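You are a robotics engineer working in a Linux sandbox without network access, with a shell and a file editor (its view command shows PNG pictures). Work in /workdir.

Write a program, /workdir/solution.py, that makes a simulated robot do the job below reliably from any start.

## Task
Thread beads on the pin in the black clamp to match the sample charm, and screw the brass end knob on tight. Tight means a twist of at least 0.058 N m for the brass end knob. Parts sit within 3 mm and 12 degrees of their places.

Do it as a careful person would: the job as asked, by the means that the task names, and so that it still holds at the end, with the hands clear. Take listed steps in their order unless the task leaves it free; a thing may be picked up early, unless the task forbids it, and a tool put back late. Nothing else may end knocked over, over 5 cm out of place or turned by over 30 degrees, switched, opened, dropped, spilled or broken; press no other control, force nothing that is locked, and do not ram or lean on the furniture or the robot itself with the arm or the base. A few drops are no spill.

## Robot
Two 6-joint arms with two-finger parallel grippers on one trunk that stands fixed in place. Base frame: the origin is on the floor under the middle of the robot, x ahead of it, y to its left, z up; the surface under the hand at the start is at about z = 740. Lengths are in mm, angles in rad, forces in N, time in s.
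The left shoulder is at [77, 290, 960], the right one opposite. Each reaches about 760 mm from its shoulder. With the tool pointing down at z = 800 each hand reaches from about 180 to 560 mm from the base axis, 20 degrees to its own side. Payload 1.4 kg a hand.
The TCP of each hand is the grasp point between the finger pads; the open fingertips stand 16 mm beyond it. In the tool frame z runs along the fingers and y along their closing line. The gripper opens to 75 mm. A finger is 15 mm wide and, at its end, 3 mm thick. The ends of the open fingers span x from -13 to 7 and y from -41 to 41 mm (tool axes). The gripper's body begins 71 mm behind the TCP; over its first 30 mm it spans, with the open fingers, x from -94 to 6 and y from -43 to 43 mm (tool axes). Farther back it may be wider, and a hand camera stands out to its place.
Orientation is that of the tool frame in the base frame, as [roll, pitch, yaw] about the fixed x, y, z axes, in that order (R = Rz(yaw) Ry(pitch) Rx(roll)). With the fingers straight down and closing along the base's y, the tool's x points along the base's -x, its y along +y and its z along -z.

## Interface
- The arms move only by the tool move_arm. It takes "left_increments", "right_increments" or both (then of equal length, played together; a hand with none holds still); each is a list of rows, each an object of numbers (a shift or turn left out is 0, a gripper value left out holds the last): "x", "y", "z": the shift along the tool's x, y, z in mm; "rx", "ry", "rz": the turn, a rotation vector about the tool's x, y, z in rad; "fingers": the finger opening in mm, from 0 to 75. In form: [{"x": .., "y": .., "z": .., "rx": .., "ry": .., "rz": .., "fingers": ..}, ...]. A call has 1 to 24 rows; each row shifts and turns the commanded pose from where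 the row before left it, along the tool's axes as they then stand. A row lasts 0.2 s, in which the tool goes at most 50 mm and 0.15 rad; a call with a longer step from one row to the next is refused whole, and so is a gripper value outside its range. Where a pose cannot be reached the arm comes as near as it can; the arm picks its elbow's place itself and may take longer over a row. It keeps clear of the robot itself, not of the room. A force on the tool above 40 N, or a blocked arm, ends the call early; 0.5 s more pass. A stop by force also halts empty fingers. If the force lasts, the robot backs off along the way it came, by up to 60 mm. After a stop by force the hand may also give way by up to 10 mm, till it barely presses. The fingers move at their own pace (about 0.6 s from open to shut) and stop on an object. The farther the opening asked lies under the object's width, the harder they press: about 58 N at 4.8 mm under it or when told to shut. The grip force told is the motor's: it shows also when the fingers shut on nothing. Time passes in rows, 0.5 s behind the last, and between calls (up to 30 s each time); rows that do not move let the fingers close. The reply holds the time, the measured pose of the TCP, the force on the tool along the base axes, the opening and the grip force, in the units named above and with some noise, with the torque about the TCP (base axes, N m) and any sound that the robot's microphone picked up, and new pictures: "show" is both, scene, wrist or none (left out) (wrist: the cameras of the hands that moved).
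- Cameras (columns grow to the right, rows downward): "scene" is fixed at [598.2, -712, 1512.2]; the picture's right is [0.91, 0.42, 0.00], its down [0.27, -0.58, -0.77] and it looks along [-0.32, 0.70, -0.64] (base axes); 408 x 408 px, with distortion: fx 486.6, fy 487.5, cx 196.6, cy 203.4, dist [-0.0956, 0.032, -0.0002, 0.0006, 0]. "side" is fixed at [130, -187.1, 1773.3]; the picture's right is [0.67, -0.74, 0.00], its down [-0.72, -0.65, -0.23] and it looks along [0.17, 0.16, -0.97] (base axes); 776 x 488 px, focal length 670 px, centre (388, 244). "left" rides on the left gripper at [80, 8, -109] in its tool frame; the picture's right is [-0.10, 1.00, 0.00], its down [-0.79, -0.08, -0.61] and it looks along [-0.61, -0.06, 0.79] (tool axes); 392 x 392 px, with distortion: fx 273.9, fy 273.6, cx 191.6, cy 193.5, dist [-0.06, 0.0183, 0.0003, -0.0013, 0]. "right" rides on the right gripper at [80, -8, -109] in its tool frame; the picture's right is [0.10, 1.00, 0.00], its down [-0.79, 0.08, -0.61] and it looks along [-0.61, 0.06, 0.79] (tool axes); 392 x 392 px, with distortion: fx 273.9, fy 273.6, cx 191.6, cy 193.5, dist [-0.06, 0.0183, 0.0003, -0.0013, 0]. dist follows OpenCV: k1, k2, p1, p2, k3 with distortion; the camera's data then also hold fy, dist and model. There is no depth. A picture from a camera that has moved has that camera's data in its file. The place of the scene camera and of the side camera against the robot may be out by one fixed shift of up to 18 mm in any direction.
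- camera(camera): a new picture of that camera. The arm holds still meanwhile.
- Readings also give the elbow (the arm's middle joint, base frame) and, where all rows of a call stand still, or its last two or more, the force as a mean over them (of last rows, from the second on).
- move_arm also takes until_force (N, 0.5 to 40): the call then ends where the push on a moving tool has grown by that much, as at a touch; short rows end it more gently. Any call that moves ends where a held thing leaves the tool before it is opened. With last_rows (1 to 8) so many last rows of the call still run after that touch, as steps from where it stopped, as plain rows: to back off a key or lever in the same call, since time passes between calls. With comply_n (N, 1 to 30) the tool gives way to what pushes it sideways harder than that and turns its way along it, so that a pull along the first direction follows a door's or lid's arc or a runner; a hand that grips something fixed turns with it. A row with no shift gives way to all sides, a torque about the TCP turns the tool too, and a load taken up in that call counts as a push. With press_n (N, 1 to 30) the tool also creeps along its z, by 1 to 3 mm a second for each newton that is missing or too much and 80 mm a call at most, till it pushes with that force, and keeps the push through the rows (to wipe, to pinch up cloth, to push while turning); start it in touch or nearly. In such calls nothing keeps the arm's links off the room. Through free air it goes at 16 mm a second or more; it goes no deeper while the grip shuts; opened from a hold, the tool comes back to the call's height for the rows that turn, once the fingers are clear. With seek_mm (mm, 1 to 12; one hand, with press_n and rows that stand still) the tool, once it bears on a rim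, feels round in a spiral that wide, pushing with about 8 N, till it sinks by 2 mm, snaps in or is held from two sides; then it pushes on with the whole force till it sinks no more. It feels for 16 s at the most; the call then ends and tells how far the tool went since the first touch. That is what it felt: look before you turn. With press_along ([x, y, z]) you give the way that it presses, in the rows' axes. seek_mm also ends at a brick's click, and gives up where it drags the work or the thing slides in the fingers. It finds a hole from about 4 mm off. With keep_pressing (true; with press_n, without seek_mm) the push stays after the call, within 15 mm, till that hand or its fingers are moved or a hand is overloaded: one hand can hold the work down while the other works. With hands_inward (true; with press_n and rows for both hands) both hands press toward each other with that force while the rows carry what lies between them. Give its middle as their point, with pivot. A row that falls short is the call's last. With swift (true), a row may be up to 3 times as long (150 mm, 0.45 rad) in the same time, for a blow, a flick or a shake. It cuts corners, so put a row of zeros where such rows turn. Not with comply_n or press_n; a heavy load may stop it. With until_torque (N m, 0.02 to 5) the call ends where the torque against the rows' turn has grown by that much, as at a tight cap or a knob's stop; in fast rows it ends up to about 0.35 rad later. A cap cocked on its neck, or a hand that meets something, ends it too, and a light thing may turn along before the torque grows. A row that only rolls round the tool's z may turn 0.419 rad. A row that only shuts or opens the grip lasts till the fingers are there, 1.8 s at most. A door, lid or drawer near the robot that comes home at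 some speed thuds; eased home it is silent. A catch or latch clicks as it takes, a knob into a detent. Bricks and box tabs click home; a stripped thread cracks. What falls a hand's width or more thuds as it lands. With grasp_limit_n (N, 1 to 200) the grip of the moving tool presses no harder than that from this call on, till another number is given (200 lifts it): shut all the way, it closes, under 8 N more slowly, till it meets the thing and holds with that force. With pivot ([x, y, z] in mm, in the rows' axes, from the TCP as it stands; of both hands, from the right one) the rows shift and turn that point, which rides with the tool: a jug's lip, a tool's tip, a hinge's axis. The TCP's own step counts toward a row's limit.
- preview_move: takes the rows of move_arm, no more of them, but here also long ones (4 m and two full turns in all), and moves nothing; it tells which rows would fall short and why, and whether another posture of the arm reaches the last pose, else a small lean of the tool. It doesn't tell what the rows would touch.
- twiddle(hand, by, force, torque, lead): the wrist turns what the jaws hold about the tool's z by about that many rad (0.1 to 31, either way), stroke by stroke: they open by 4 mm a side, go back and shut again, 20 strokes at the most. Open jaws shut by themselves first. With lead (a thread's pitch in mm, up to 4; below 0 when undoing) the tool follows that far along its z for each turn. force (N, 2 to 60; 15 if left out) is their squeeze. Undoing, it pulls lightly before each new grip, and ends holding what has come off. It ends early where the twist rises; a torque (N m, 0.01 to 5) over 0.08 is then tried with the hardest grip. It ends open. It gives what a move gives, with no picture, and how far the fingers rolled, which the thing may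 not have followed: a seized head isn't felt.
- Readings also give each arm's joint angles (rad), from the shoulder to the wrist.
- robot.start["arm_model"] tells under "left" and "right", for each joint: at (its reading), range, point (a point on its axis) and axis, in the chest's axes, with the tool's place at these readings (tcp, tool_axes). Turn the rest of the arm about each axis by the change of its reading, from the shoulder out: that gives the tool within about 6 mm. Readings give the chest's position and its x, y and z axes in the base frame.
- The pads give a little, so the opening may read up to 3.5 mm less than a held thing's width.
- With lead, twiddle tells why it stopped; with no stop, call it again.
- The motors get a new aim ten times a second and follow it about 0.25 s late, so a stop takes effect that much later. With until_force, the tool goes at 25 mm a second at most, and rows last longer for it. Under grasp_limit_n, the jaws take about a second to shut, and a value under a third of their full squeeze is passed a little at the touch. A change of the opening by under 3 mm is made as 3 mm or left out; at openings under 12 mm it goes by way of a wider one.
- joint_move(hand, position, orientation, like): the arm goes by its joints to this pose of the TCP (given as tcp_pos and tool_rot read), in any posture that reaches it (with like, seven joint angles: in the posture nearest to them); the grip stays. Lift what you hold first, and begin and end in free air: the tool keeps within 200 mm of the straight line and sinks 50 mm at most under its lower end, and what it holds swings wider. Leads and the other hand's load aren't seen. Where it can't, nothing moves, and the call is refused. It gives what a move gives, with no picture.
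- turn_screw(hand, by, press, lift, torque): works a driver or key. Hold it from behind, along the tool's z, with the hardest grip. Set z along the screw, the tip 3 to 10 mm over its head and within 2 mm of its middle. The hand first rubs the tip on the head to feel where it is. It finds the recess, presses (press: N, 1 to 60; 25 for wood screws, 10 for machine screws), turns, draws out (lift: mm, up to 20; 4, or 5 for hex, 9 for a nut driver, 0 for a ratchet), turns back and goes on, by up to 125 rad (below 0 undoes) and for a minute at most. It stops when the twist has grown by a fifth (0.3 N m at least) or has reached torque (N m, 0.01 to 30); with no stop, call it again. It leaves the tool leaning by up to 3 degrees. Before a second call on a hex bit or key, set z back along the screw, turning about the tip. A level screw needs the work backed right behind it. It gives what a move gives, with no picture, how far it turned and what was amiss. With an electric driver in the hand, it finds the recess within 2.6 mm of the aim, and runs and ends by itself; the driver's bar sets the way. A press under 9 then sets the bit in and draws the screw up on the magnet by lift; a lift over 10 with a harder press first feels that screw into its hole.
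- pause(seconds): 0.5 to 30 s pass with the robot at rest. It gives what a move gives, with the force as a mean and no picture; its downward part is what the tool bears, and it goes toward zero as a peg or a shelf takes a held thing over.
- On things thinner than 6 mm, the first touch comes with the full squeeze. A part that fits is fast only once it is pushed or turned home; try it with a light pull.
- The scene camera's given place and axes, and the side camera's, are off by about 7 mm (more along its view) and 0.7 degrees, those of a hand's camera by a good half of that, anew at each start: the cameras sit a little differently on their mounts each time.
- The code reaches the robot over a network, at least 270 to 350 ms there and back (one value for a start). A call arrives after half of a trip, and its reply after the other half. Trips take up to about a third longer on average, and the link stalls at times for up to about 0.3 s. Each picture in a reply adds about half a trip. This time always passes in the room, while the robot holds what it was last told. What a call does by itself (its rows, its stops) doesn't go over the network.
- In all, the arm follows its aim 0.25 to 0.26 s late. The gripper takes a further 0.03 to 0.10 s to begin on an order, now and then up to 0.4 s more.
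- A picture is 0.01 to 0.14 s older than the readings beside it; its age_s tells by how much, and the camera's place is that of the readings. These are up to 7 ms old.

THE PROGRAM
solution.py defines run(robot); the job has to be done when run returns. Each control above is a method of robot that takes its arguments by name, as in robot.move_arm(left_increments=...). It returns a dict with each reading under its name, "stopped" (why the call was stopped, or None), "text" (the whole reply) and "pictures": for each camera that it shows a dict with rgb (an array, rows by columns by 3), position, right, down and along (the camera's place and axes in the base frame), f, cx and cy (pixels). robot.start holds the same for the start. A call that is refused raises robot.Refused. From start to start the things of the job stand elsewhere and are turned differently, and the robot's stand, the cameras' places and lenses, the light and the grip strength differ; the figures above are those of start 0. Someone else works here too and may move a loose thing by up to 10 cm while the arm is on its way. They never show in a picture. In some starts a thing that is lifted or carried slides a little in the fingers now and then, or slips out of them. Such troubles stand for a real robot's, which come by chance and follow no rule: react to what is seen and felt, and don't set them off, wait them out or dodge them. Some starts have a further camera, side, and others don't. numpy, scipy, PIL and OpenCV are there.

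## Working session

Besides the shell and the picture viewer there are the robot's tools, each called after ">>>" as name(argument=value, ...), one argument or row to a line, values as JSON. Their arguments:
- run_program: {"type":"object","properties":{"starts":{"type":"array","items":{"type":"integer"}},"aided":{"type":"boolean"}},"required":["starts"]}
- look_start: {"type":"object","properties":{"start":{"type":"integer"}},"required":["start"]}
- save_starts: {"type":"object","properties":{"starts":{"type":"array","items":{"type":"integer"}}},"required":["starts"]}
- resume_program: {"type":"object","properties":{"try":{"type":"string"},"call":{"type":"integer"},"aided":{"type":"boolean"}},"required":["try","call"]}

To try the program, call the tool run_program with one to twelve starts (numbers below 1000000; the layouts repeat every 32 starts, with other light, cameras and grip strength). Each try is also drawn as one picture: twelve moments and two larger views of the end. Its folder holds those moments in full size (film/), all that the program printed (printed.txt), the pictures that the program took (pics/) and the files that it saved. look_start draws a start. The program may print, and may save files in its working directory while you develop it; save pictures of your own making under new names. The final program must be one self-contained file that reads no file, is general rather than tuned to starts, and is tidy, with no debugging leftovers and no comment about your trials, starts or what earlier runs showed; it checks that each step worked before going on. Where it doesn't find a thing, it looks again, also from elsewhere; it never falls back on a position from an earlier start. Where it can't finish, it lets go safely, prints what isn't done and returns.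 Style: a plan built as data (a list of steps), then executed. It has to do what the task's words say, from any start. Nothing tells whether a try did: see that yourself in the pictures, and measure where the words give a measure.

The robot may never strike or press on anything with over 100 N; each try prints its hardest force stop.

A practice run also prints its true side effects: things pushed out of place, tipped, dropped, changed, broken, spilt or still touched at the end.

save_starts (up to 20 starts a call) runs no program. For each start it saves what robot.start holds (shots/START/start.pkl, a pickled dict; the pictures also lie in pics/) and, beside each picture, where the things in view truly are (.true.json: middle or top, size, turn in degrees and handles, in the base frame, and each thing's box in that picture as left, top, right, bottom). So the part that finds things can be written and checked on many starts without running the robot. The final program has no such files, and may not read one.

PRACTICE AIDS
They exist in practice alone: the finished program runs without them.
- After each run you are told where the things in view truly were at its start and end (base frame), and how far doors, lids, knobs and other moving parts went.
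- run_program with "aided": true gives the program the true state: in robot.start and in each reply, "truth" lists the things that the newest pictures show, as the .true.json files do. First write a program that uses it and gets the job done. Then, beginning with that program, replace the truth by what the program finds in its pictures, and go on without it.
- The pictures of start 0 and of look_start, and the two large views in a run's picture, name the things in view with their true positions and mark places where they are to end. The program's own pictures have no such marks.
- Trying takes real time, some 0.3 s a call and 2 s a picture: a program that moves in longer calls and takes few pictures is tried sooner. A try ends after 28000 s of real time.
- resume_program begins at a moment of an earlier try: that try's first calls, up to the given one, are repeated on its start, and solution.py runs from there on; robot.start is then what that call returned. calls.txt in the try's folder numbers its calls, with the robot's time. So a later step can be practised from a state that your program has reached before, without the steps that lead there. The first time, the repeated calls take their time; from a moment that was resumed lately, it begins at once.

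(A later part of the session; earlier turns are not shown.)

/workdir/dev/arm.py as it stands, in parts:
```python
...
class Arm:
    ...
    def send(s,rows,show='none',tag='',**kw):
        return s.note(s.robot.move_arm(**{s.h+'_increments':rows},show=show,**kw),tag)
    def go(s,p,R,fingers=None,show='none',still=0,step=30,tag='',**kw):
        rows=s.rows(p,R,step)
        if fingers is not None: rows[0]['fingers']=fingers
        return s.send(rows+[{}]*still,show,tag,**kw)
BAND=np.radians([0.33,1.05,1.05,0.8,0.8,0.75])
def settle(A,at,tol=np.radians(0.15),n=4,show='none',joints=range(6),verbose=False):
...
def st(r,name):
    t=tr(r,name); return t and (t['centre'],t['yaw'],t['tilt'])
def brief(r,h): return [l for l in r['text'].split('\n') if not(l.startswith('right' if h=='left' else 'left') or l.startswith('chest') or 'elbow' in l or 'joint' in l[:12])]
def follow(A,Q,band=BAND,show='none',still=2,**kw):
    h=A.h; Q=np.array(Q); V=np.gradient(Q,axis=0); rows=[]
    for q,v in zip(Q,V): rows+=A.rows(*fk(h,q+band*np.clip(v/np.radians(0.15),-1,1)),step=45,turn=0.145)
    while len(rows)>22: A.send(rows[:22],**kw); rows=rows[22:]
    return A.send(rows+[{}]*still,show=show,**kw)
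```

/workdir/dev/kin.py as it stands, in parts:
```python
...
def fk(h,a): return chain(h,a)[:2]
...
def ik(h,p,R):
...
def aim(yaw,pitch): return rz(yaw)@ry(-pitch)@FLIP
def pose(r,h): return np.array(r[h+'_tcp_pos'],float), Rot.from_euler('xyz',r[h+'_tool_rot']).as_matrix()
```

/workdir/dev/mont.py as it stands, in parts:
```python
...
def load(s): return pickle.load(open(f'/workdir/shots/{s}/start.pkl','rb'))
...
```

```bash
cd /workdir; ls; ls dev runs; cat dev/kin.py; cat dev/arm.py; cat solution.py
```

```text
dev
pics
runs
shots
solution.py
start0
dev:
__pycache__
arm.py
cam.py
crops.py
kin.py
kin0.py
m.png
m1.png
m2.png
m3.png
mont.py
mp.py
summ.py
summ.txt
t1.py
t2.py
t3.py
t4.py

runs:
003_start0
004_start1
004_start9
005_start0
006_start0
007_start0
008_start0
import numpy as np
from scipy.spatial.transform import Rotation as Rot
SIDE={'left':1.0,'right':-1.0}
def rx(a): c,s=np.cos(a),np.sin(a); return np.array([[1,0,0],[0,c,-s],[0,s,c]])
def ry(a): c,s=np.cos(a),np.sin(a); return np.array([[c,0,s],[0,1,0],[-s,0,c]])
def rz(a): c,s=np.cos(a),np.sin(a); return np.array([[c,-s,0],[s,c,0],[0,0,1]])
FLIP=np.diag([-1.,1,-1])
TCP=np.array([44.,0,166.3])
def limits(h):
    lo=np.array([-2.583,-1.536,0.035-np.pi/2,-1.536-np.pi/2,-1.536,-2.059]); hi=np.array([2.583,2.059,3.054-np.pi/2,1.536-np.pi/2,1.536,2.059])
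    return lo,hi
def canon(h,q):
    s=SIDE[h]; return np.array([-s*q[0],q[1],q[3]-np.pi/2,q[4]-np.pi/2,s*(q[5]-np.pi/2),s*q[6]])
def chain(h,a):
    p0=np.array([60,300*SIDE[h],960.]); R=rz(a[0]); P=[p0]; A=[np.array([0,0,1.])]
    p=p0+R@[20,0,0]; P.append(p); A.append(R[:,1]); R=R@ry(a[1])
    p=p+R@[0,0,264]; P.append(p); A.append(R[:,1]); R=R@ry(a[2])
    p=p+R@[245,0,60]; P.append(p); A.append(R[:,1]); R=R@ry(a[3])
    p=p+R@[0,0,-74]; P.append(p); A.append(R[:,0]); R=R@rx(a[4])
    P.append(p); A.append(R[:,2]); R=R@rz(a[5])@FLIP
    return p+R@TCP,R,np.array(P),np.array(A)
def fk(h,a): return chain(h,a)[:2]
def jac(h,a):
    p,R,P,A=chain(h,a); return np.vstack([np.cross(A,p-P).T,A.T])
def ik(h,p,R):
    w=np.asarray(p,float)-R@TCP-[60,300*SIDE[h],960]
    a1=np.arctan2(w[1],w[0]); M=rz(-a1)@R@FLIP
    pitch=np.arctan2(M[0,2],M[2,2]); a5=-np.arcsin(np.clip(M[1,2],-1,1)); a6=np.arctan2(M[1,0],M[1,1])
    r=np.hypot(w[0],w[1])-20+74*np.sin(pitch); z=w[2]+74*np.cos(pitch)
    L1,L2=264.,np.hypot(245,60); c=(r*r+z*z-L1*L1-L2*L2)/(2*L1*L2)
    if abs(c)>1: return None
    bend=np.arccos(c); a2=np.arctan2(r,z)-np.arctan2(L2*np.sin(bend),L1+L2*np.cos(bend)); a3=bend-np.arctan2(245,60)
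    return np.array([a1,a2,a3,pitch-a2-a3,a5,a6])
def margin(h,a):
    if a is None: return -1
    lo,hi=limits(h); return min((a-lo).min(),(hi-a).min(),a[2]+np.arctan2(245,60)-0.3)
def aim(yaw,pitch): return rz(yaw)@ry(-pitch)@FLIP
def pose(r,h): return np.array(r[h+'_tcp_pos'],float), Rot.from_euler('xyz',r[h+'_tool_rot']).as_matrix()
from kin import *
import pickle, time
np.set_printoptions(precision=2,suppress=True,linewidth=200)
class Arm:
    def __init__(s,robot,h,log):
        s.robot,s.h,s.log=robot,h,log; s.r=robot.start; s.cmd=pose(s.r,h)
    def note(s,r,tag=''):
        s.r=r; s.log.append((tag,s.h,s.cmd,r)); return r
    def q(s): return ik(s.h,*pose(s.r,s.h))
    def jmove(s,p,R):
        r=s.robot.joint_move(hand=s.h,position=[float(v) for v in p],orientation=[float(v) for v in Rot.from_matrix(R).as_euler('xyz')])
        s.cmd=(np.array(p,float),R); return s.note(r,'j')
    def rows(s,p,R,step=30,turn=0.12,n=1):
        p0,R0=s.cmd; p=np.array(p,float)
        a0,a1=ik(s.h,p0,R0),ik(s.h,p,R)
        assert margin(s.h,a1)>0,('unreachable',p,a1)
        rv=Rot.from_matrix(R0.T@R).as_rotvec()
        n=int(max(n,np.ceil(np.linalg.norm(p-p0)/step),np.ceil(np.linalg.norm(rv)/turn)))
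        rows=[]
        for i in range(n):
            pn,Rn=fk(s.h,a0+(a1-a0)*(i+1)/n)
            rows.append({k:float(v) for k,v in zip(('x','y','z','rx','ry','rz'),np.r_[R0.T@(pn-p0),Rot.from_matrix(R0.T@Rn).as_rotvec()])}); p0,R0=pn,Rn
        s.cmd=(p,R); return rows
    def send(s,rows,show='none',tag='',**kw):
        return s.note(s.robot.move_arm(**{s.h+'_increments':rows},show=show,**kw),tag)
    def go(s,p,R,fingers=None,show='none',still=0,step=30,tag='',**kw):
        rows=s.rows(p,R,step)
        if fingers is not None: rows[0]['fingers']=fingers
        return s.send(rows+[{}]*still,show,tag,**kw)
BAND=np.radians([0.33,1.05,1.05,0.8,0.8,0.75])
def settle(A,at,tol=np.radians(0.15),n=4,show='none',joints=range(6),verbose=False):
    h=A.h; lead=BAND.copy(); mask=np.zeros(6,bool); mask[list(joints)]=True
    for i in range(n):
        q=A.q(); e=(at-q)*mask; mv=np.abs(e)>tol
        if not mv.any(): break
        c=np.where(mv,at+np.sign(e)*lead,q)
        rows=A.rows(*fk(h,c),step=12,turn=0.05)
        A.send(rows[:22]+[{},{}])
        q2=A.q(); e2=at-q2
        if verbose: print('   settle',np.degrees(e),'->',np.degrees(e2))
        lead=np.where(mv&(np.sign(e2)==np.sign(e)),lead+np.minimum(np.abs(e2),np.radians(.3)),BAND*0.9)
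    A.send(A.rows(*fk(h,A.q())),show=show)
def reach(A,p,R,**k): settle(A,ik(A.h,p,R),**k); e=pose(A.r,A.h)[0]-p; print('reach',np.array(p),'err',e); return e
def tr(r,name):
    for t in r.get('truth',[]):
        if t['name']==name: return t
def st(r,name):
    t=tr(r,name); return t and (t['centre'],t['yaw'],t['tilt'])
def brief(r,h): return [l for l in r['text'].split('\n') if not(l.startswith('right' if h=='left' else 'left') or l.startswith('chest') or 'elbow' in l or 'joint' in l[:12])]
def follow(A,Q,band=BAND,show='none',still=2,**kw):
    h=A.h; Q=np.array(Q); V=np.gradient(Q,axis=0); rows=[]
    for q,v in zip(Q,V): rows+=A.rows(*fk(h,q+band*np.clip(v/np.radians(0.15),-1,1)),step=45,turn=0.145)
    while len(rows)>22: A.send(rows[:22],**kw); rows=rows[22:]
    return A.send(rows+[{}]*still,show=show,**kw)
import sys; sys.path.insert(0,'/workdir/dev')
from arm import *
def run(robot):
    LOG=[]; K='brass end knob'; h='left'
    A=Arm(robot,h,LOG); A.cmd=pickle.load(open('/workdir/runs/007_start0/log.pkl','rb'))[9][2]
    try:
        q=A.q(); p0,R0=pose(A.r,h); c=np.array([0,0,10.]); C=p0+R0@c
        A.go(*fk(h,q)); r=A.send([{'fingers':34}],show='wrist'); print(st(r,K))
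        def P(y):
            R=aim(-0.6+np.radians(y),0); return ik(h,C-R@c,R)
        cur=0
        for i in range(9):
            follow(A,[P(y) for y in np.linspace(cur,50,15)]); settle(A,P(50),tol=np.radians(.25),n=3,show='wrist')
            print('back',pose(A.r,h)[0]-fk(h,P(50))[0],st(A.r,K))
            r=A.send([{'fingers':0}],show='wrist',grasp_limit_n=[10,10,10,10,10,20,20,40,200][i]); print('  grip',r['left_width'],r['left_grasp_force'],st(r,K),st(r,'charm pin'))
            for y in (25,0,-25,-50):
                r=follow(A,[P(v) for v in np.linspace(y+25,y,5)],show='wrist')
                print('  ',y,np.degrees(ik(h,*A.cmd)-A.q()),r['left_mean force'],r['left_wrist_torque'],st(r,K),brief(r,h)[8:])
            A.go(*fk(h,A.q())); r=A.send([{'fingers':34}],show='wrist'); print('  open',st(r,K)); cur=-50
    finally: pickle.dump(LOG,open('log.pkl','wb'))
```

```bash
cd /workdir; cat dev/cam.py dev/mont.py dev/mp.py; head -c 5000 dev/summ.txt; ls runs/008_start0 runs/008_start0/*|head -60
```

```text
import numpy as np
def axes(c): return np.array([c['right'],c['down'],c['along']],float).T
def ortho(M):
    u,s,v=np.linalg.svd(M); return u@v
def proj(c,P,pos=None,R=None):
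    pos=np.array(c['position']) if pos is None else pos; R=ortho(axes(c)) if R is None else R
    v=(np.atleast_2d(P)-pos)@R; x,y=v[:,0]/v[:,2],v[:,1]/v[:,2]
    k1,k2,p1,p2,k3=c.get('dist',np.zeros(5)); r=x*x+y*y; g=1+r*(k1+r*(k2+r*k3))
    return np.c_[c['cx']+c['f']*(x*g+2*p1*x*y+p2*(r+2*x*x)),c['cy']+c.get('fy',c['f'])*(y*g+p1*(r+2*y*y)+2*p2*x*y)]
import pickle, sys, numpy as np, cv2
def load(s): return pickle.load(open(f'/workdir/shots/{s}/start.pkl','rb'))
if __name__=='__main__':
    cam=sys.argv[1]; ss=list(map(int,sys.argv[3:])); n=int(sys.argv[2])
    ims=[]
    for s in ss:
        p=load(s)['pictures']
        if cam in p:
            im=p[cam]['rgb'].copy(); cv2.putText(im,str(s),(5,20),0,0.7,(255,0,0),2); ims.append(im)
    h=max(i.shape[0] for i in ims); w=max(i.shape[1] for i in ims)
    ims=[np.pad(i,((0,h-i.shape[0]),(0,w-i.shape[1]),(0,0))) for i in ims]
    while len(ims)%n: ims.append(ims[0]*0)
    M=np.vstack([np.hstack(ims[i:i+n]) for i in range(0,len(ims),n)])
    cv2.imwrite('/workdir/dev/m.png',M[...,::-1])
#!/usr/bin/env python3
"""montage: mp.py out ncol scale files..."""
import sys, cv2, numpy as np, os
out=sys.argv[1]; n=int(sys.argv[2]); k=float(sys.argv[3]); ims=[]
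for f in sys.argv[4:]:
    im=cv2.imread(f); im=cv2.resize(im,None,fx=k,fy=k,interpolation=cv2.INTER_CUBIC if k>=1 else cv2.INTER_AREA)
    cv2.putText(im,os.path.basename(f)[:-4],(4,14),0,0.5,(0,0,255),1); ims.append(im)
h=max(i.shape[0] for i in ims); w=max(i.shape[1] for i in ims)
ims=[np.pad(i,((0,h-i.shape[0]),(0,w-i.shape[1]),(0,0))) for i in ims]
while len(ims)%n: ims.append(ims[0]*0)
cv2.imwrite(out,np.vstack([np.hstack(ims[i:i+n]) for i in range(0,len(ims),n)]))
== 0 [] True [303.8, 135.4, 1002.4] [270.4, -453.0, 998.9] [-0.0, -0.0, 960.1] scene [ 598.2 -712.  1512.2]
    blue cube bead [305.0, 41.0, 748.0] [16.0, 16.0, 16.0] -146.0 0 [740.0, 756.0] []
    brass end knob [435.0, 24.0, 748.0] [17.0, 17.0, 17.0] -98.0 0 [740.0, 757.0] []
    charm pin [365.0, 20.0, 826.0] [18.0, 12.0, 148.0] -90.0 0 [752.0, 900.0] []
    cream cube bead [498.0, -46.0, 748.0] [16.0, 16.0, 16.0] 33.0 0 [740.0, 756.0] []
    cream round bead [180.0, -127.0, 749.0] [22.0, 22.0, 19.0] 121.0 0 [740.0, 759.0] []
    pale bead board [335.0, 185.0, 747.0] [104.0, 152.0, 15.0] -90.0 0 [740.0, 755.0] []
    red cube bead [287.0, 161.0, 756.0] [16.0, 16.0, 16.0] -90.0 0 [748.0, 764.0] []
    red round bead [217.0, 83.0, 749.0] [22.0, 22.0, 19.0] -153.0 0 [740.0, 759.0] []
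    sample charm [496.0, 92.0, 825.0] [60.0, 50.0, 171.0] -57.0 0 [740.0, 911.0] []
    teal barrel bead [538.0, -77.0, 751.0] [15.0, 15.0, 22.0] -58.0 0 [740.0, 762.0] []
    teal round bead [335.0, 161.0, 757.0] [22.0, 22.0, 19.0] -90.0 0 [748.0, 767.0] []
    yellow round bead [575.0, 92.0, 749.0] [22.0, 22.0, 19.0] 38.0 0 [740.0, 759.0] []
== 1 [] True [301.6, 135.9, 1002.5] [265.2, -71.4, 1002.5] [0.1, -0.1, 960.0] scene [ 165.  -652.6 1315.7]
    blue barrel bead [355.0, -35.0, 759.0] [15.0, 15.0, 22.0] -55.0 0 [748.0, 770.0] []
    blue cube bead [306.0, 70.0, 748.0] [16.0, 16.0, 16.0] 124.0 0 [740.0, 756.0] []
    brass end knob [393.0, 87.0, 748.0] [17.0, 17.0, 17.0] 31.0 0 [740.0, 757.0] []
    charm pin [465.0, 70.0, 826.0] [18.0, 12.0, 148.0] -90.0 0 [752.0, 900.0] []
    cream cube bead [274.0, 206.0, 748.0] [16.0, 16.0, 16.0] 13.0 0 [740.0, 756.0] []
    cream round bead [506.0, -1.0, 749.0] [22.0, 22.0, 19.0] -57.0 0 [740.0, 759.0] []
    dark bead board [369.0, -54.0, 747.0] [104.0, 152.0, 15.0] -55.0 0 [740.0, 755.0] []
    pale bead board [435.0, 235.0, 747.0] [104.0, 152.0, 15.0] -90.0 0 [740.0, 755.0] []
    red cube bead [387.0, 211.0, 756.0] [16.0, 16.0, 16.0] -90.0 0 [748.0, 764.0] []
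    red round bead [573.0, -132.0, 749.0] [22.0, 22.0, 19.0] 62.0 0 [740.0, 759.0] []
    sample charm [577.0, 163.0, 825.0] [60.0, 50.0, 171.0] -65.0 0 [740.0, 911.0] []
    teal barrel bead [392.0, 7.0, 759.0] [15.0, 15.0, 22.0] -178.0 0 [748.0, 770.0] []
    teal round bead [435.0, 211.0, 757.0] [22.0, 22.0, 19.0] -90.0 0 [748.0, 767.0] []
    yellow round bead [595.0, 96.0, 749.0] [22.0, 22.0, 19.0] 25.0 0 [740.0, 759.0] []
== 2 [] True [280.2, 181.7, 1001.2] [251.5, -98.8, 1028.2] [-0.0, -0.1, 959.9] scene [-131.   607.4 1348.5]
    blue barrel bead [385.0, -21.0, 759.0] [15.0, 15.0, 22.0] -90.0 0 [748.0, 770.0] []
    blue cube bead [536.0, 78.0, 748.0] [16.0, 16.0, 16.0] -109.0 0 [740.0, 756.0] []
    brass end knob [595.0, 87.0, 748.0] [17.0, 17.0, 17.0] -36.0 0 [740.0, 757.0] []
    charm pin [415.0, 120.0, 826.0] [18.0, 12.0, 148.0] -90.0 0 [752.0, 900.0] []
    cream cube bead [499.0, 298.0, 748.0] [16.0, 16.0, 16.0] 127.0 0 [740.0, 756.0] []
    cream round bead [403.0, -145.0, 749.0] [22.0, 22.0, 19.0] 40.0 0 [740.0, 759.0] []
    dark bead board [385.0, -45.0, 747.0] [104.0, 152.0, 15.0] -90.0 0 [740.0, 755.0] []
    pale bead board [385.0, 285.0, 747.0] [104.0, 152.0, 15.0] -90.0 0 [740.0, 755.0] []
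    red cube bead [337.0, 261.0, 756.0] [16.0, 16.0, 16.0] -90.0 0 [748.0, 764.0] []
    red round bead [493.0, 34.0, 749.0] [22.0, 22.0, 19.0] 100.0 0 [740.0, 759.0] []
    sample charm [513.0, 215.0, 825.0] [60.0, 50.0, 171.0] -91.0 0 [740.0, 911.0] []
    teal barrel bead [228.0, -73.0, 751.0] [15.0, 15.0, 22.0] 10.0 0 [740.0, 762.0] []
    teal round bead [385.0, 261.0, 757.0] [22.0, 22.0, 19.0] -90.0 0 [748.0, 767.0] []
    yellow round bead [526.0, 127.0, 749.0] [22.0, 22.0, 19.0] 47.0 0 [740.0, 759.0] []
== 3 [] True [305.6, 300.5, 997.5] [302.3, -252.4, 1001.9] [0.1, 0.1, 960.1] scene [-112.1  194.2 1593.6]
    blue barrel bead [435.0, -171.0, 759.0] [15.0, 15.0, 22.0] -90.0 0 [748.0, 770.0] []
    blue cube bead [343.0, 40.0, 748.0] [16.0, 16.0, 16.0] -146.0 0 [740.0, 756.0] []
    brass end knob [583.0, -273.0, 748.0] [17.0, 17.0, 17.0] 19.0 0 [740.0, 757.0] []
    charm pin [465.0, -30.0, 826.0] [18.0, 12.0, 148.0] -90.0 0 [752.0, 900.0] []
    cream cube bead [419.0, 44.0, 748.0] [16.0, 16.0, 16.0] 28.0 0 [740.0, 756.0] []
    cream round bead [532.0, -92.0, 749.0] [22.0, 22.0, 19.0] -48.0 0 [740.0, 759.0] []
    dark bead board [435.0, -195.0, 747.0] [104.0, 152.0, 15.0] -90.0 0 [740.0, 755.0] []
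    pale bead board [435.0, 135.0, 747.0] [104.0, 152.0, 15.0] -90.0 0 [740.0, 755.0] []
    red cube bead [387.0, 111.0, 756.0] [16.0, 16.0, 16.0] -90.0 0 [748.0, 764.0] []
    red round bead [327.0, -259.0, 749.0] [22.0, 22.0, 19.0] -148.0 0 [740.0, 759.0] []
    sample charm [630.0, -62.0, 825.0] [60.0, 50.0, 171.0] -59.0 0 [740.0, 911.0] []
    teal barrel bead [430.0, -285.0, 751.0] [15.0, 15.0, 22.0] -140.0 0 [740.0, 762.0] []
    teal round bead [435.0, 111.0, 757.0] [22.0, 22.0, 19.0] -90.0 0 [748.0, 7runs/008_start0/calls.txt
runs/008_start0/film.png
runs/008_start0/log.pkl
runs/008_start0/printed.txt
runs/008_start0/solution.py

runs/008_start0:
calls.txt
film
film.png
log.pkl
pics
printed.txt
solution.py

runs/008_start0/film:
00_65s.png
01_77s.png
02_94s.png
03_106s.png
04_120s.png
05_144s.png
06_162s.png
07_190s.png
08_213s.png
09_239s.png
10_282s.png
11_299s.png

runs/008_start0/pics:
072_left.json
072_left.png
075_left.json
075_left.png
081_left.json
081_left.png
083_left.json
083_left.png
084_left.json
084_left.png
086_left.json
086_left.png
087_left.json
087_left.png
088_left.json
088_left.png
091_left.json
091_left.png
097_left.json
097_left.png
098_left.json
098_left.png
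100_left.json
100_left.png
101_left.json
101_left.png
102_left.json
102_left.png
104_left.json
104_left.png
```

View /workdir/start0/pics/000_scene.png

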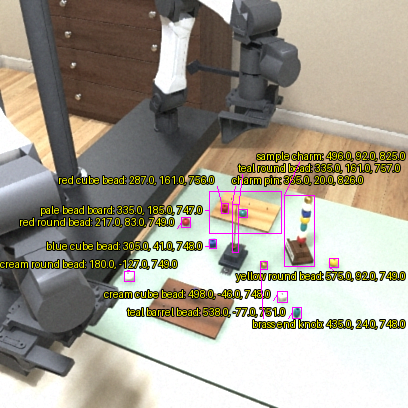

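View /workdir/runs/008_start0/film.png

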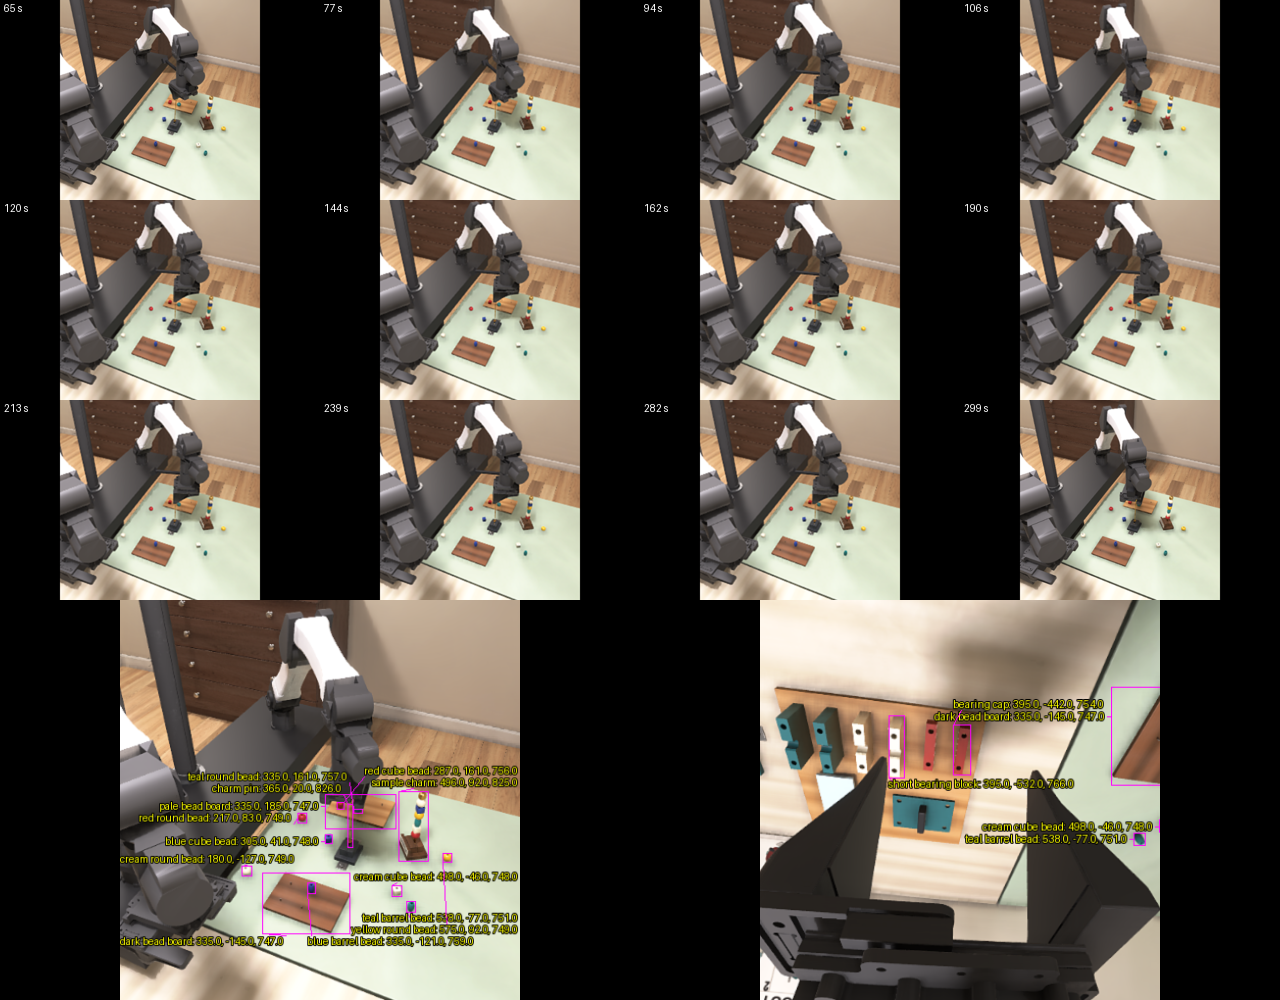

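```bash
cd /workdir; cat runs/007_start0/solution.py; cat runs/007_start0/printed.txt | head -60; cat runs/006_start0/solution.py; cat runs/007_start0/calls.txt | tail -30
```

```text
import sys; sys.path.insert(0,'/workdir/dev')
from arm import *
def run(robot):
    LOG=[]; K='brass end knob'; h='left'
    A=Arm(robot,h,LOG); A.cmd=pickle.load(open('/workdir/runs/006_start0/log.pkl','rb'))[-1][2]
    try:
        q=A.q()
        for i in range(10):
            c=q+np.radians([0,0.8+0.3*(i+1),0,0,0,0])
            r=A.go(*fk(h,c),still=2,show='wrist'); print(i,np.degrees(A.q()-q),r['left_tcp_pos'],r['left_mean force'],st(r,K),brief(r,h)[8:])
        for i in range(6):
            r=A.note(robot.twiddle(hand=h,by=3.0,force=15,lead=1.0,torque=0.08)); print(brief(r,h))
            r=A.note(robot.camera(camera='left')); print(st(r,K))
    finally: pickle.dump(LOG,open('log.pkl','wb'))
0 [-0.03  0.06 -0.01 -0.05  0.    0.03] [362.3, 19.9, 924.5] [-3.6, 3.24, -1.1] ([366.0, 19.0, 915.0], -98.0, 1) []
1 [ 0.01  0.1  -0.06 -0.06 -0.12 -0.01] [362.4, 19.7, 924.4] [-2.37, 2.1, 0.22] ([366.0, 19.0, 915.0], -99.0, 1) []
2 [-0.02  0.35 -0.08 -0.04 -0.04  0.02] [362.3, 19.8, 922.8] [-1.19, 1.4, 0.33] ([366.0, 19.0, 913.0], -99.0, 1) []
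3 [-0.07  0.6   0.07 -0.16 -0.01  0.07] [361.9, 19.8, 920.4] [-2.43, 2.26, -0.11] ([366.0, 20.0, 911.0], -99.0, 1) []
4 [-0.06  1.07 -0.12 -0.03 -0.07  0.05] [361.8, 19.8, 918.0] [-2.3, 2.17, 0.18] ([365.0, 20.0, 908.0], -99.0, 1) []
5 [-0.05  1.02  0.01 -0.11 -0.07  0.05] [361.7, 19.9, 917.8] [-1.67, 1.74, 0.63] ([365.0, 20.0, 908.0], -99.0, 1) []
6 [ 0.    1.65 -0.04  0.1  -0.17 -0.  ] [360.9, 20.8, 913.9] [-2.21, 1.76, 1.09] ([364.0, 20.0, 904.0], -99.0, 0) []
7 [-0.06  1.56  0.11 -0.07 -0.16 -0.06] [360.8, 20.4, 913.8] [-3.25, 3.07, 1.75] ([364.0, 20.0, 904.0], -99.0, 0) []
8 [-0.02  1.65 -0.   -0.05 -0.16  0.01] [361.2, 20.4, 913.6] [-1.45, 1.09, 3.36] ([364.0, 20.0, 904.0], -99.0, 0) []
9 [-0.05  1.63  0.06 -0.09 -0.16 -0.06] [361.0, 20.3, 913.5] [-1.31, 0.87, 4.62] ([364.0, 20.0, 904.0], -99.0, 0) []
['t: 153.8', 'left_tcp_pos: [365.1, 13.8, 875.1]', 'left_tool_rot: [-3.063, 0.033, 0.25]', 'left_force: [-0.5, 1.4, 1.5]', 'left_mean force: [-0.14, 0.26, 1.29]', 'left_wrist_torque: [-0.02, 0.05, 0.07]', 'left_width: 75.1', 'left_grasp_force: 0.0', 'fingers rolled: 1.972', 'strokes: 5']
([365.0, 20.0, 904.0], 152.0, 0)
['t: 182.8', 'left_tcp_pos: [365.7, 12.7, 861.7]', 'left_tool_rot: [-3.027, 0.056, 0.255]', 'left_force: [1.7, -2.7, 0.4]', 'left_wrist_torque: [-0.12, -0.03, 0.05]', 'left_width: 10.7', 'left_grasp_force: 21.6', 'fingers rolled: 0.052', 'strokes: 3', 'stopped: the arm has no room for the strokes']
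([368.0, 12.0, 904.0], 151.0, 3)
['t: 245.0', 'left_tcp_pos: [363.6, 6.1, 834.8]', 'left_tool_rot: [-3.07, -0.014, 1.024]', 'left_force: [0.2, -1.4, 0.1]', 'left_mean force: [0.65, -0.75, 0.32]', 'left_wrist_torque: [0.03, 0.02, -0.02]', 'left_width: 0.0', 'left_grasp_force: 44.5', 'fingers rolled: 0.0', 'strokes: 0', 'stopped: the grip shut on nothing']
([363.0, 26.0, 904.0], 78.0, 2)
['t: 247.8', 'left_tcp_pos: [363.5, 6.2, 834.7]', 'left_tool_rot: [-3.07, -0.016, 1.024]', 'left_force: [0.0, -0.4, 0.4]', 'left_mean force: [0.33, -0.62, 0.47]', 'left_wrist_torque: [0.05, -0.03, 0.0]', 'left_width: 0.0', 'left_grasp_force: 44.1', 'fingers rolled: 0.0', 'strokes: 0', 'stopped: the jaws are shut, and hold nothing']
([363.0, 26.0, 904.0], 78.0, 2)
['t: 250.6', 'left_tcp_pos: [363.5, 6.2, 834.6]', 'left_tool_rot: [-3.07, -0.016, 1.024]', 'left_force: [1.0, -0.9, 0.6]', 'left_mean force: [0.44, -0.99, 0.44]', 'left_wrist_torque: [0.05, 0.01, 0.01]', 'left_width: 0.0', 'left_grasp_force: 44.0', 'fingers rolled: 0.0', 'strokes: 0', 'stopped: the jaws are shut, and hold nothing']
([363.0, 26.0, 904.0], 78.0, 2)
['t: 253.4', 'left_tcp_pos: [363.4, 6.2, 834.6]', 'left_tool_rot: [-3.068, -0.016, 1.025]', 'left_force: [0.0, -0.8, 1.2]', 'left_mean force: [0.56, -0.8, 0.52]', 'left_wrist_torque: [0.05, 0.03, -0.02]', 'left_width: 0.0', 'left_grasp_force: 44.7', 'fingers rolled: 0.0', 'strokes: 0', 'stopped: the jaws are shut, and hold nothing']
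([363.0, 25.0, 904.0], 78.0, 2)
import sys; sys.path.insert(0,'/workdir/dev')
from arm import *
def run(robot):
    LOG=[]; K='brass end knob'; h='left'
    A=Arm(robot,h,LOG)
    try:
        R=aim(-0.6,0); off=np.array([-2,3,-1.])
        A.jmove([330,100,980],R)
        A.go([385,60,940],R,fingers=34); A.go([428,30,850],R)
        A.go([435,24,800],R)
        reach(A,[435,24,790]-off,R,show='wrist',verbose=True)
        reach(A,[435,24,765]-off,R,show='wrist',verbose=True)
        p=pose(A.r,h)[0]
        for i in range(8):
            a=ik(h,p+[0,0,-2*(i+1)],R); q=A.q(); c=a+np.sign(a-ik(h,p,R))*BAND*(np.abs(a-ik(h,p,R))>0.001)
            r=A.go(*fk(h,c),still=3,show='wrist'); print(i,r['left_tcp_pos'],r['left_force'],st(r,K))
            if r['left_tcp_pos'][2]<755: break
        A.go(*fk(h,A.q()))
        r=A.send([{'fingers':0}],show='wrist',grasp_limit_n=25); print(brief(r,h),st(r,K))
        r=A.go([435,24,800],R,show='wrist'); print(brief(r,h),st(r,K))
        A.go([428,30,850],R); r=A.go([385,60,940],R,show='wrist'); print(brief(r,h),st(r,K))
        r=A.go([365,20,935],R,show='wrist'); print(brief(r,h),st(r,K))
        for z in (925,918,914):
            for i in range(2):
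                d=np.array([365,20,z])-tr(A.r,K)['centre']
                reach(A,pose(A.r,h)[0]+d,R,show='wrist',verbose=True); print(st(A.r,K))
    finally: pickle.dump(LOG,open('log.pkl','wb'))
39 56.8 s move_arm
40 58.4 s move_arm
41 59.8 s move_arm
42 61.2 s move_arm
43 62.8 s move_arm
44 63.8 s move_arm
45 65.3 s move_arm
46 66.3 s move_arm
47 67.9 s move_arm
48 69.5 s move_arm
49 71.0 s move_arm
50 72.5 s move_arm
51 74.1 s move_arm
52 75.6 s move_arm
53 77.2 s move_arm
54 78.7 s move_arm
55 80.3 s move_arm
56 81.8 s move_arm
57 153.8 s twiddle
58 154.0 s camera
59 182.8 s twiddle
60 183.1 s camera
61 245.0 s twiddle
62 245.3 s camera
63 247.8 s twiddle
64 248.1 s camera
65 250.6 s twiddle
66 251.0 s camera
67 253.4 s twiddle
68 253.7 s camera
```

```bash
cd /workdir; cat > solution.py <<'E'
import sys; sys.path.insert(0,'/workdir/dev')
from arm import *
def run(robot):
    LOG=[]; K='brass end knob'; h='left'
    A=Arm(robot,h,LOG); A.cmd=pickle.load(open('/workdir/runs/007_start0/log.pkl','rb'))[9][2]
    try:
        q=A.q(); p0,R0=pose(A.r,h); c=np.array([0,0,10.]); C=p0+R0@c
        print(np.degrees(q))
        def P(y):
            R=aim(-0.6+np.radians(y),0); return ik(h,C-R@c,R)
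        def stroke(y0,y1,bias):
            for y in np.linspace(y0,y1,5)[1:]:
                Q=np.array([P(v) for v in np.linspace(y-(y1-y0)/4,y,5)])
                band=BAND*[1,0,0,1,1,1]
                Q[:,1]+=np.radians(bias); Q[:,2]+=np.radians(bias*0.5)
                r=follow(A,Q,band=band,show='wrist')
                print('  ',y,np.degrees(ik(h,*A.cmd)-A.q()),r['left_tcp_pos'],r['left_mean force'],r['left_wrist_torque'],st(r,K),brief(r,h)[8:])
        stroke(0,-50,1.8)
        A.go(*fk(h,A.q()),still=1); r=A.send([{'fingers':34}],show='wrist'); print('  open',st(r,K)); cur=-50
        for i in range(8):
            follow(A,[P(y) for y in np.linspace(cur,50,15)]); settle(A,P(50),tol=np.radians(.25),n=3,show='wrist')
            print('back',pose(A.r,h)[0]-fk(h,P(50))[0],st(A.r,K))
            r=A.send([{'fingers':0}],show='wrist',grasp_limit_n=25); print('  grip',r['left_width'],r['left_grasp_force'],st(r,K),st(r,'charm pin'))
            stroke(50,-50,1.8)
            A.go(*fk(h,A.q()),still=1); r=A.send([{'fingers':34}],show='wrist'); print('  open',st(r,K)); cur=-50
    finally: pickle.dump(LOG,open('log.pkl','wb'))
E
```

```text
(no output)
```

>>> resume_program(
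  try="007_start0",
  call=56,
  aided=true,
)

```text
start 0: the program ran to its end; ended at 283 s after 101 calls; force stops 0; side effects: none; picture: runs/009_start0/film.png
truly, at the start (base frame, mm): red round bead middle [217.0, 83.0, 749.0], turned -153.0 degrees; cream cube bead middle [498.0, -46.0, 748.0], turned 33.0 degrees; teal barrel bead middle [538.0, -77.0, 751.0], turned -58.0 degrees; yellow round bead middle [575.0, 92.0, 749.0], turned 38.0 degrees; blue cube bead middle [305.0, 41.0, 748.0], turned -146.0 degrees; cream round bead middle [180.0, -127.0, 749.0], turned 121.0 degrees; brass end knob middle [435.0, 24.0, 748.0], turned -98.0 degrees; charm pin middle [365.0, 20.0, 826.0], turned -90.0 degrees; teal round bead middle [335.0, 161.0, 757.0], turned -90.0 degrees; red cube bead middle [287.0, 161.0, 756.0], turned -90.0 degrees; pale bead board middle [335.0, 185.0, 747.0], turned -90.0 degrees; short bearing block middle [395.0, -532.0, 766.0], turned -90.0 degrees; bearing cap middle [395.0, -442.0, 754.0], turned -90.0 degrees; bearing cap middle [395.0, -487.0, 754.0], turned -90.0 degrees; short bearing block middle [395.0, -577.0, 766.0], turned -90.0 degrees; sample charm middle [496.0, 92.0, 825.0], turned -57.0 degrees
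truly, at the end (base frame, mm): red round bead middle [217.0, 83.0, 749.0], turned -153.0 degrees; cream cube bead middle [498.0, -46.0, 748.0], turned 33.0 degrees; teal barrel bead middle [538.0, -77.0, 751.0], turned -58.0 degrees; yellow round bead middle [575.0, 92.0, 749.0], turned 38.0 degrees; blue cube bead middle [305.0, 41.0, 748.0], turned -146.0 degrees; cream round bead middle [180.0, -127.0, 749.0], turned 121.0 degrees; brass end knob middle [365.0, 20.0, 903.0], turned 142.0 degrees; charm pin middle [365.0, 20.0, 826.0], turned -90.0 degrees; sample charm middle [496.0, 92.0, 825.0], turned -57.0 degrees; teal round bead middle [335.0, 161.0, 757.0], turned -90.0 degrees; red cube bead middle [287.0, 161.0, 756.0], turned -90.0 degrees; blue barrel bead middle [335.0, -121.0, 759.0], turned -90.0 degrees; pale bead board middle [335.0, 185.0, 747.0], turned -90.0 degrees; dark bead board middle [335.0, -145.0, 747.0], turned -90.0 degrees; short bearing block middle [395.0, -532.0, 766.0], turned -90.0 degrees; bearing cap middle [395.0, -442.0, 754.0], turned -90.0 degrees
 [0.01, 0.06, 0.02] ([362.0, 23.0, 904.0], 102.0, 2) []
   -50.0 [-0.25  1.49  0.49 -0.73 -0.76 -0.78] [360.8, 22.7, 910.3] [4.78, -4.71, 7.74] [0.0, 0.06, 0.09] ([361.0, 23.0, 903.0], 77.0, 2) []
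  open ([365.0, 20.0, 903.0], 77.0, 0)
back [-5.39  0.54 -5.6 ] ([365.0, 20.0, 903.0], 77.0, 0)
  grip 15.9 22.0 ([363.0, 25.0, 904.0], 77.0, 2) ([364.0, 22.0, 826.0], -90.0, 2)
   25.0 [-0.19  1.97 -1.22  1.16  0.24 -1.05] [353.9, 23.7, 906.8] [-4.73, 4.61, 0.54] [-0.05, -0.03, 0.05] ([362.0, 24.0, 904.0], 53.0, 2) []
   0.0 [-0.25  2.23 -1.72  1.34 -0.15 -0.91] [354.4, 25.8, 906.7] [-5.07, 5.52, 0.03] [-0.08, -0.04, 0.05] ([361.0, 24.0, 903.0], 29.0, 2) []
   -25.0 [-0.3   1.59 -0.61 -0.33 -0.65 -1.17] [358.4, 24.6, 906.5] [-0.21, 1.59, 0.51] [0.03, -0.02, 0.03] ([362.0, 23.0, 904.0], 4.0, 2) []
   -50.0 [-0.12  0.96  0.18 -0.5  -1.   -0.86] [360.0, 23.1, 905.5] [4.72, -3.24, 5.61] [0.04, 0.02, 0.04] ([361.0, 22.0, 903.0], -19.0, 2) []
  open ([365.0, 20.0, 903.0], -19.0, 0)
back [-2.09 -0.66 -2.2 ] ([365.0, 20.0, 903.0], -19.0, 0)
  grip 16.3 21.6 ([363.0, 24.0, 903.0], -19.0, 2) ([364.0, 22.0, 826.0], -90.0, 2)
   25.0 [-0.1   2.42 -1.24  1.53  0.03 -1.04] [355.3, 22.5, 909.4] [-4.48, 4.18, 0.62] [-0.02, -0.09, 0.05] ([361.0, 24.0, 903.0], -44.0, 2) []
   0.0 [-0.28  2.82 -1.99  2.1  -0.01 -1.17] [356.0, 23.8, 909.0] [-4.11, 5.17, 0.35] [-0.05, -0.06, 0.05] ([360.0, 24.0, 903.0], -68.0, 2) []
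   -25.0 [-0.28  2.08 -0.74  0.14 -0.44 -1.07] [359.3, 22.8, 908.9] [-1.86, 3.01, 0.67] [0.03, 0.02, 0.08] ([361.0, 23.0, 903.0], -93.0, 2) []
   -50.0 [-0.25  1.21  0.58 -0.52 -0.6  -0.84] [361.1, 21.6, 908.5] [4.78, -4.74, 7.18] [-0.05, -0.02, 0.01] ([361.0, 23.0, 903.0], -118.0, 2) []
  open ([365.0, 20.0, 903.0], -118.0, 0)
back [-3.29 -0.96 -2.  ] ([365.0, 20.0, 903.0], -118.0, 0)
  grip 16.3 21.9 ([363.0, 23.0, 903.0], -118.0, 1) ([364.0, 21.0, 826.0], -90.0, 1)
   25.0 [ 0.01  2.66 -1.29  1.29 -0.07 -1.43] [354.1, 22.5, 910.9] [-4.07, 4.36, 0.71] [-0.07, -0.05, 0.05] ([361.0, 24.0, 903.0], -142.0, 2) []
   0.0 [-0.16  2.72 -1.55  1.49 -0.26 -1.11] [355.4, 24.3, 910.4] [-4.35, 5.47, 0.93] [-0.06, -0.09, 0.07] ([361.0, 24.0, 903.0], -168.0, 2) []
   -25.0 [-0.33  2.05 -0.46 -0.24 -0.65 -1.02] [359.7, 23.8, 910.1] [-1.42, 2.8, 1.13] [0.0, 0.01, 0.05] ([362.0, 24.0, 903.0], 167.0, 2) []
   -50.0 [-0.05  1.37  0.5  -0.63 -0.92 -0.98] [360.2, 21.7, 909.5] [5.23, -4.78, 7.72] [-0.01, 0.05, 0.07] ([361.0, 22.0, 903.0], 142.0, 2) []
  open ([365.0, 20.0, 903.0], 142.0, 0)
```

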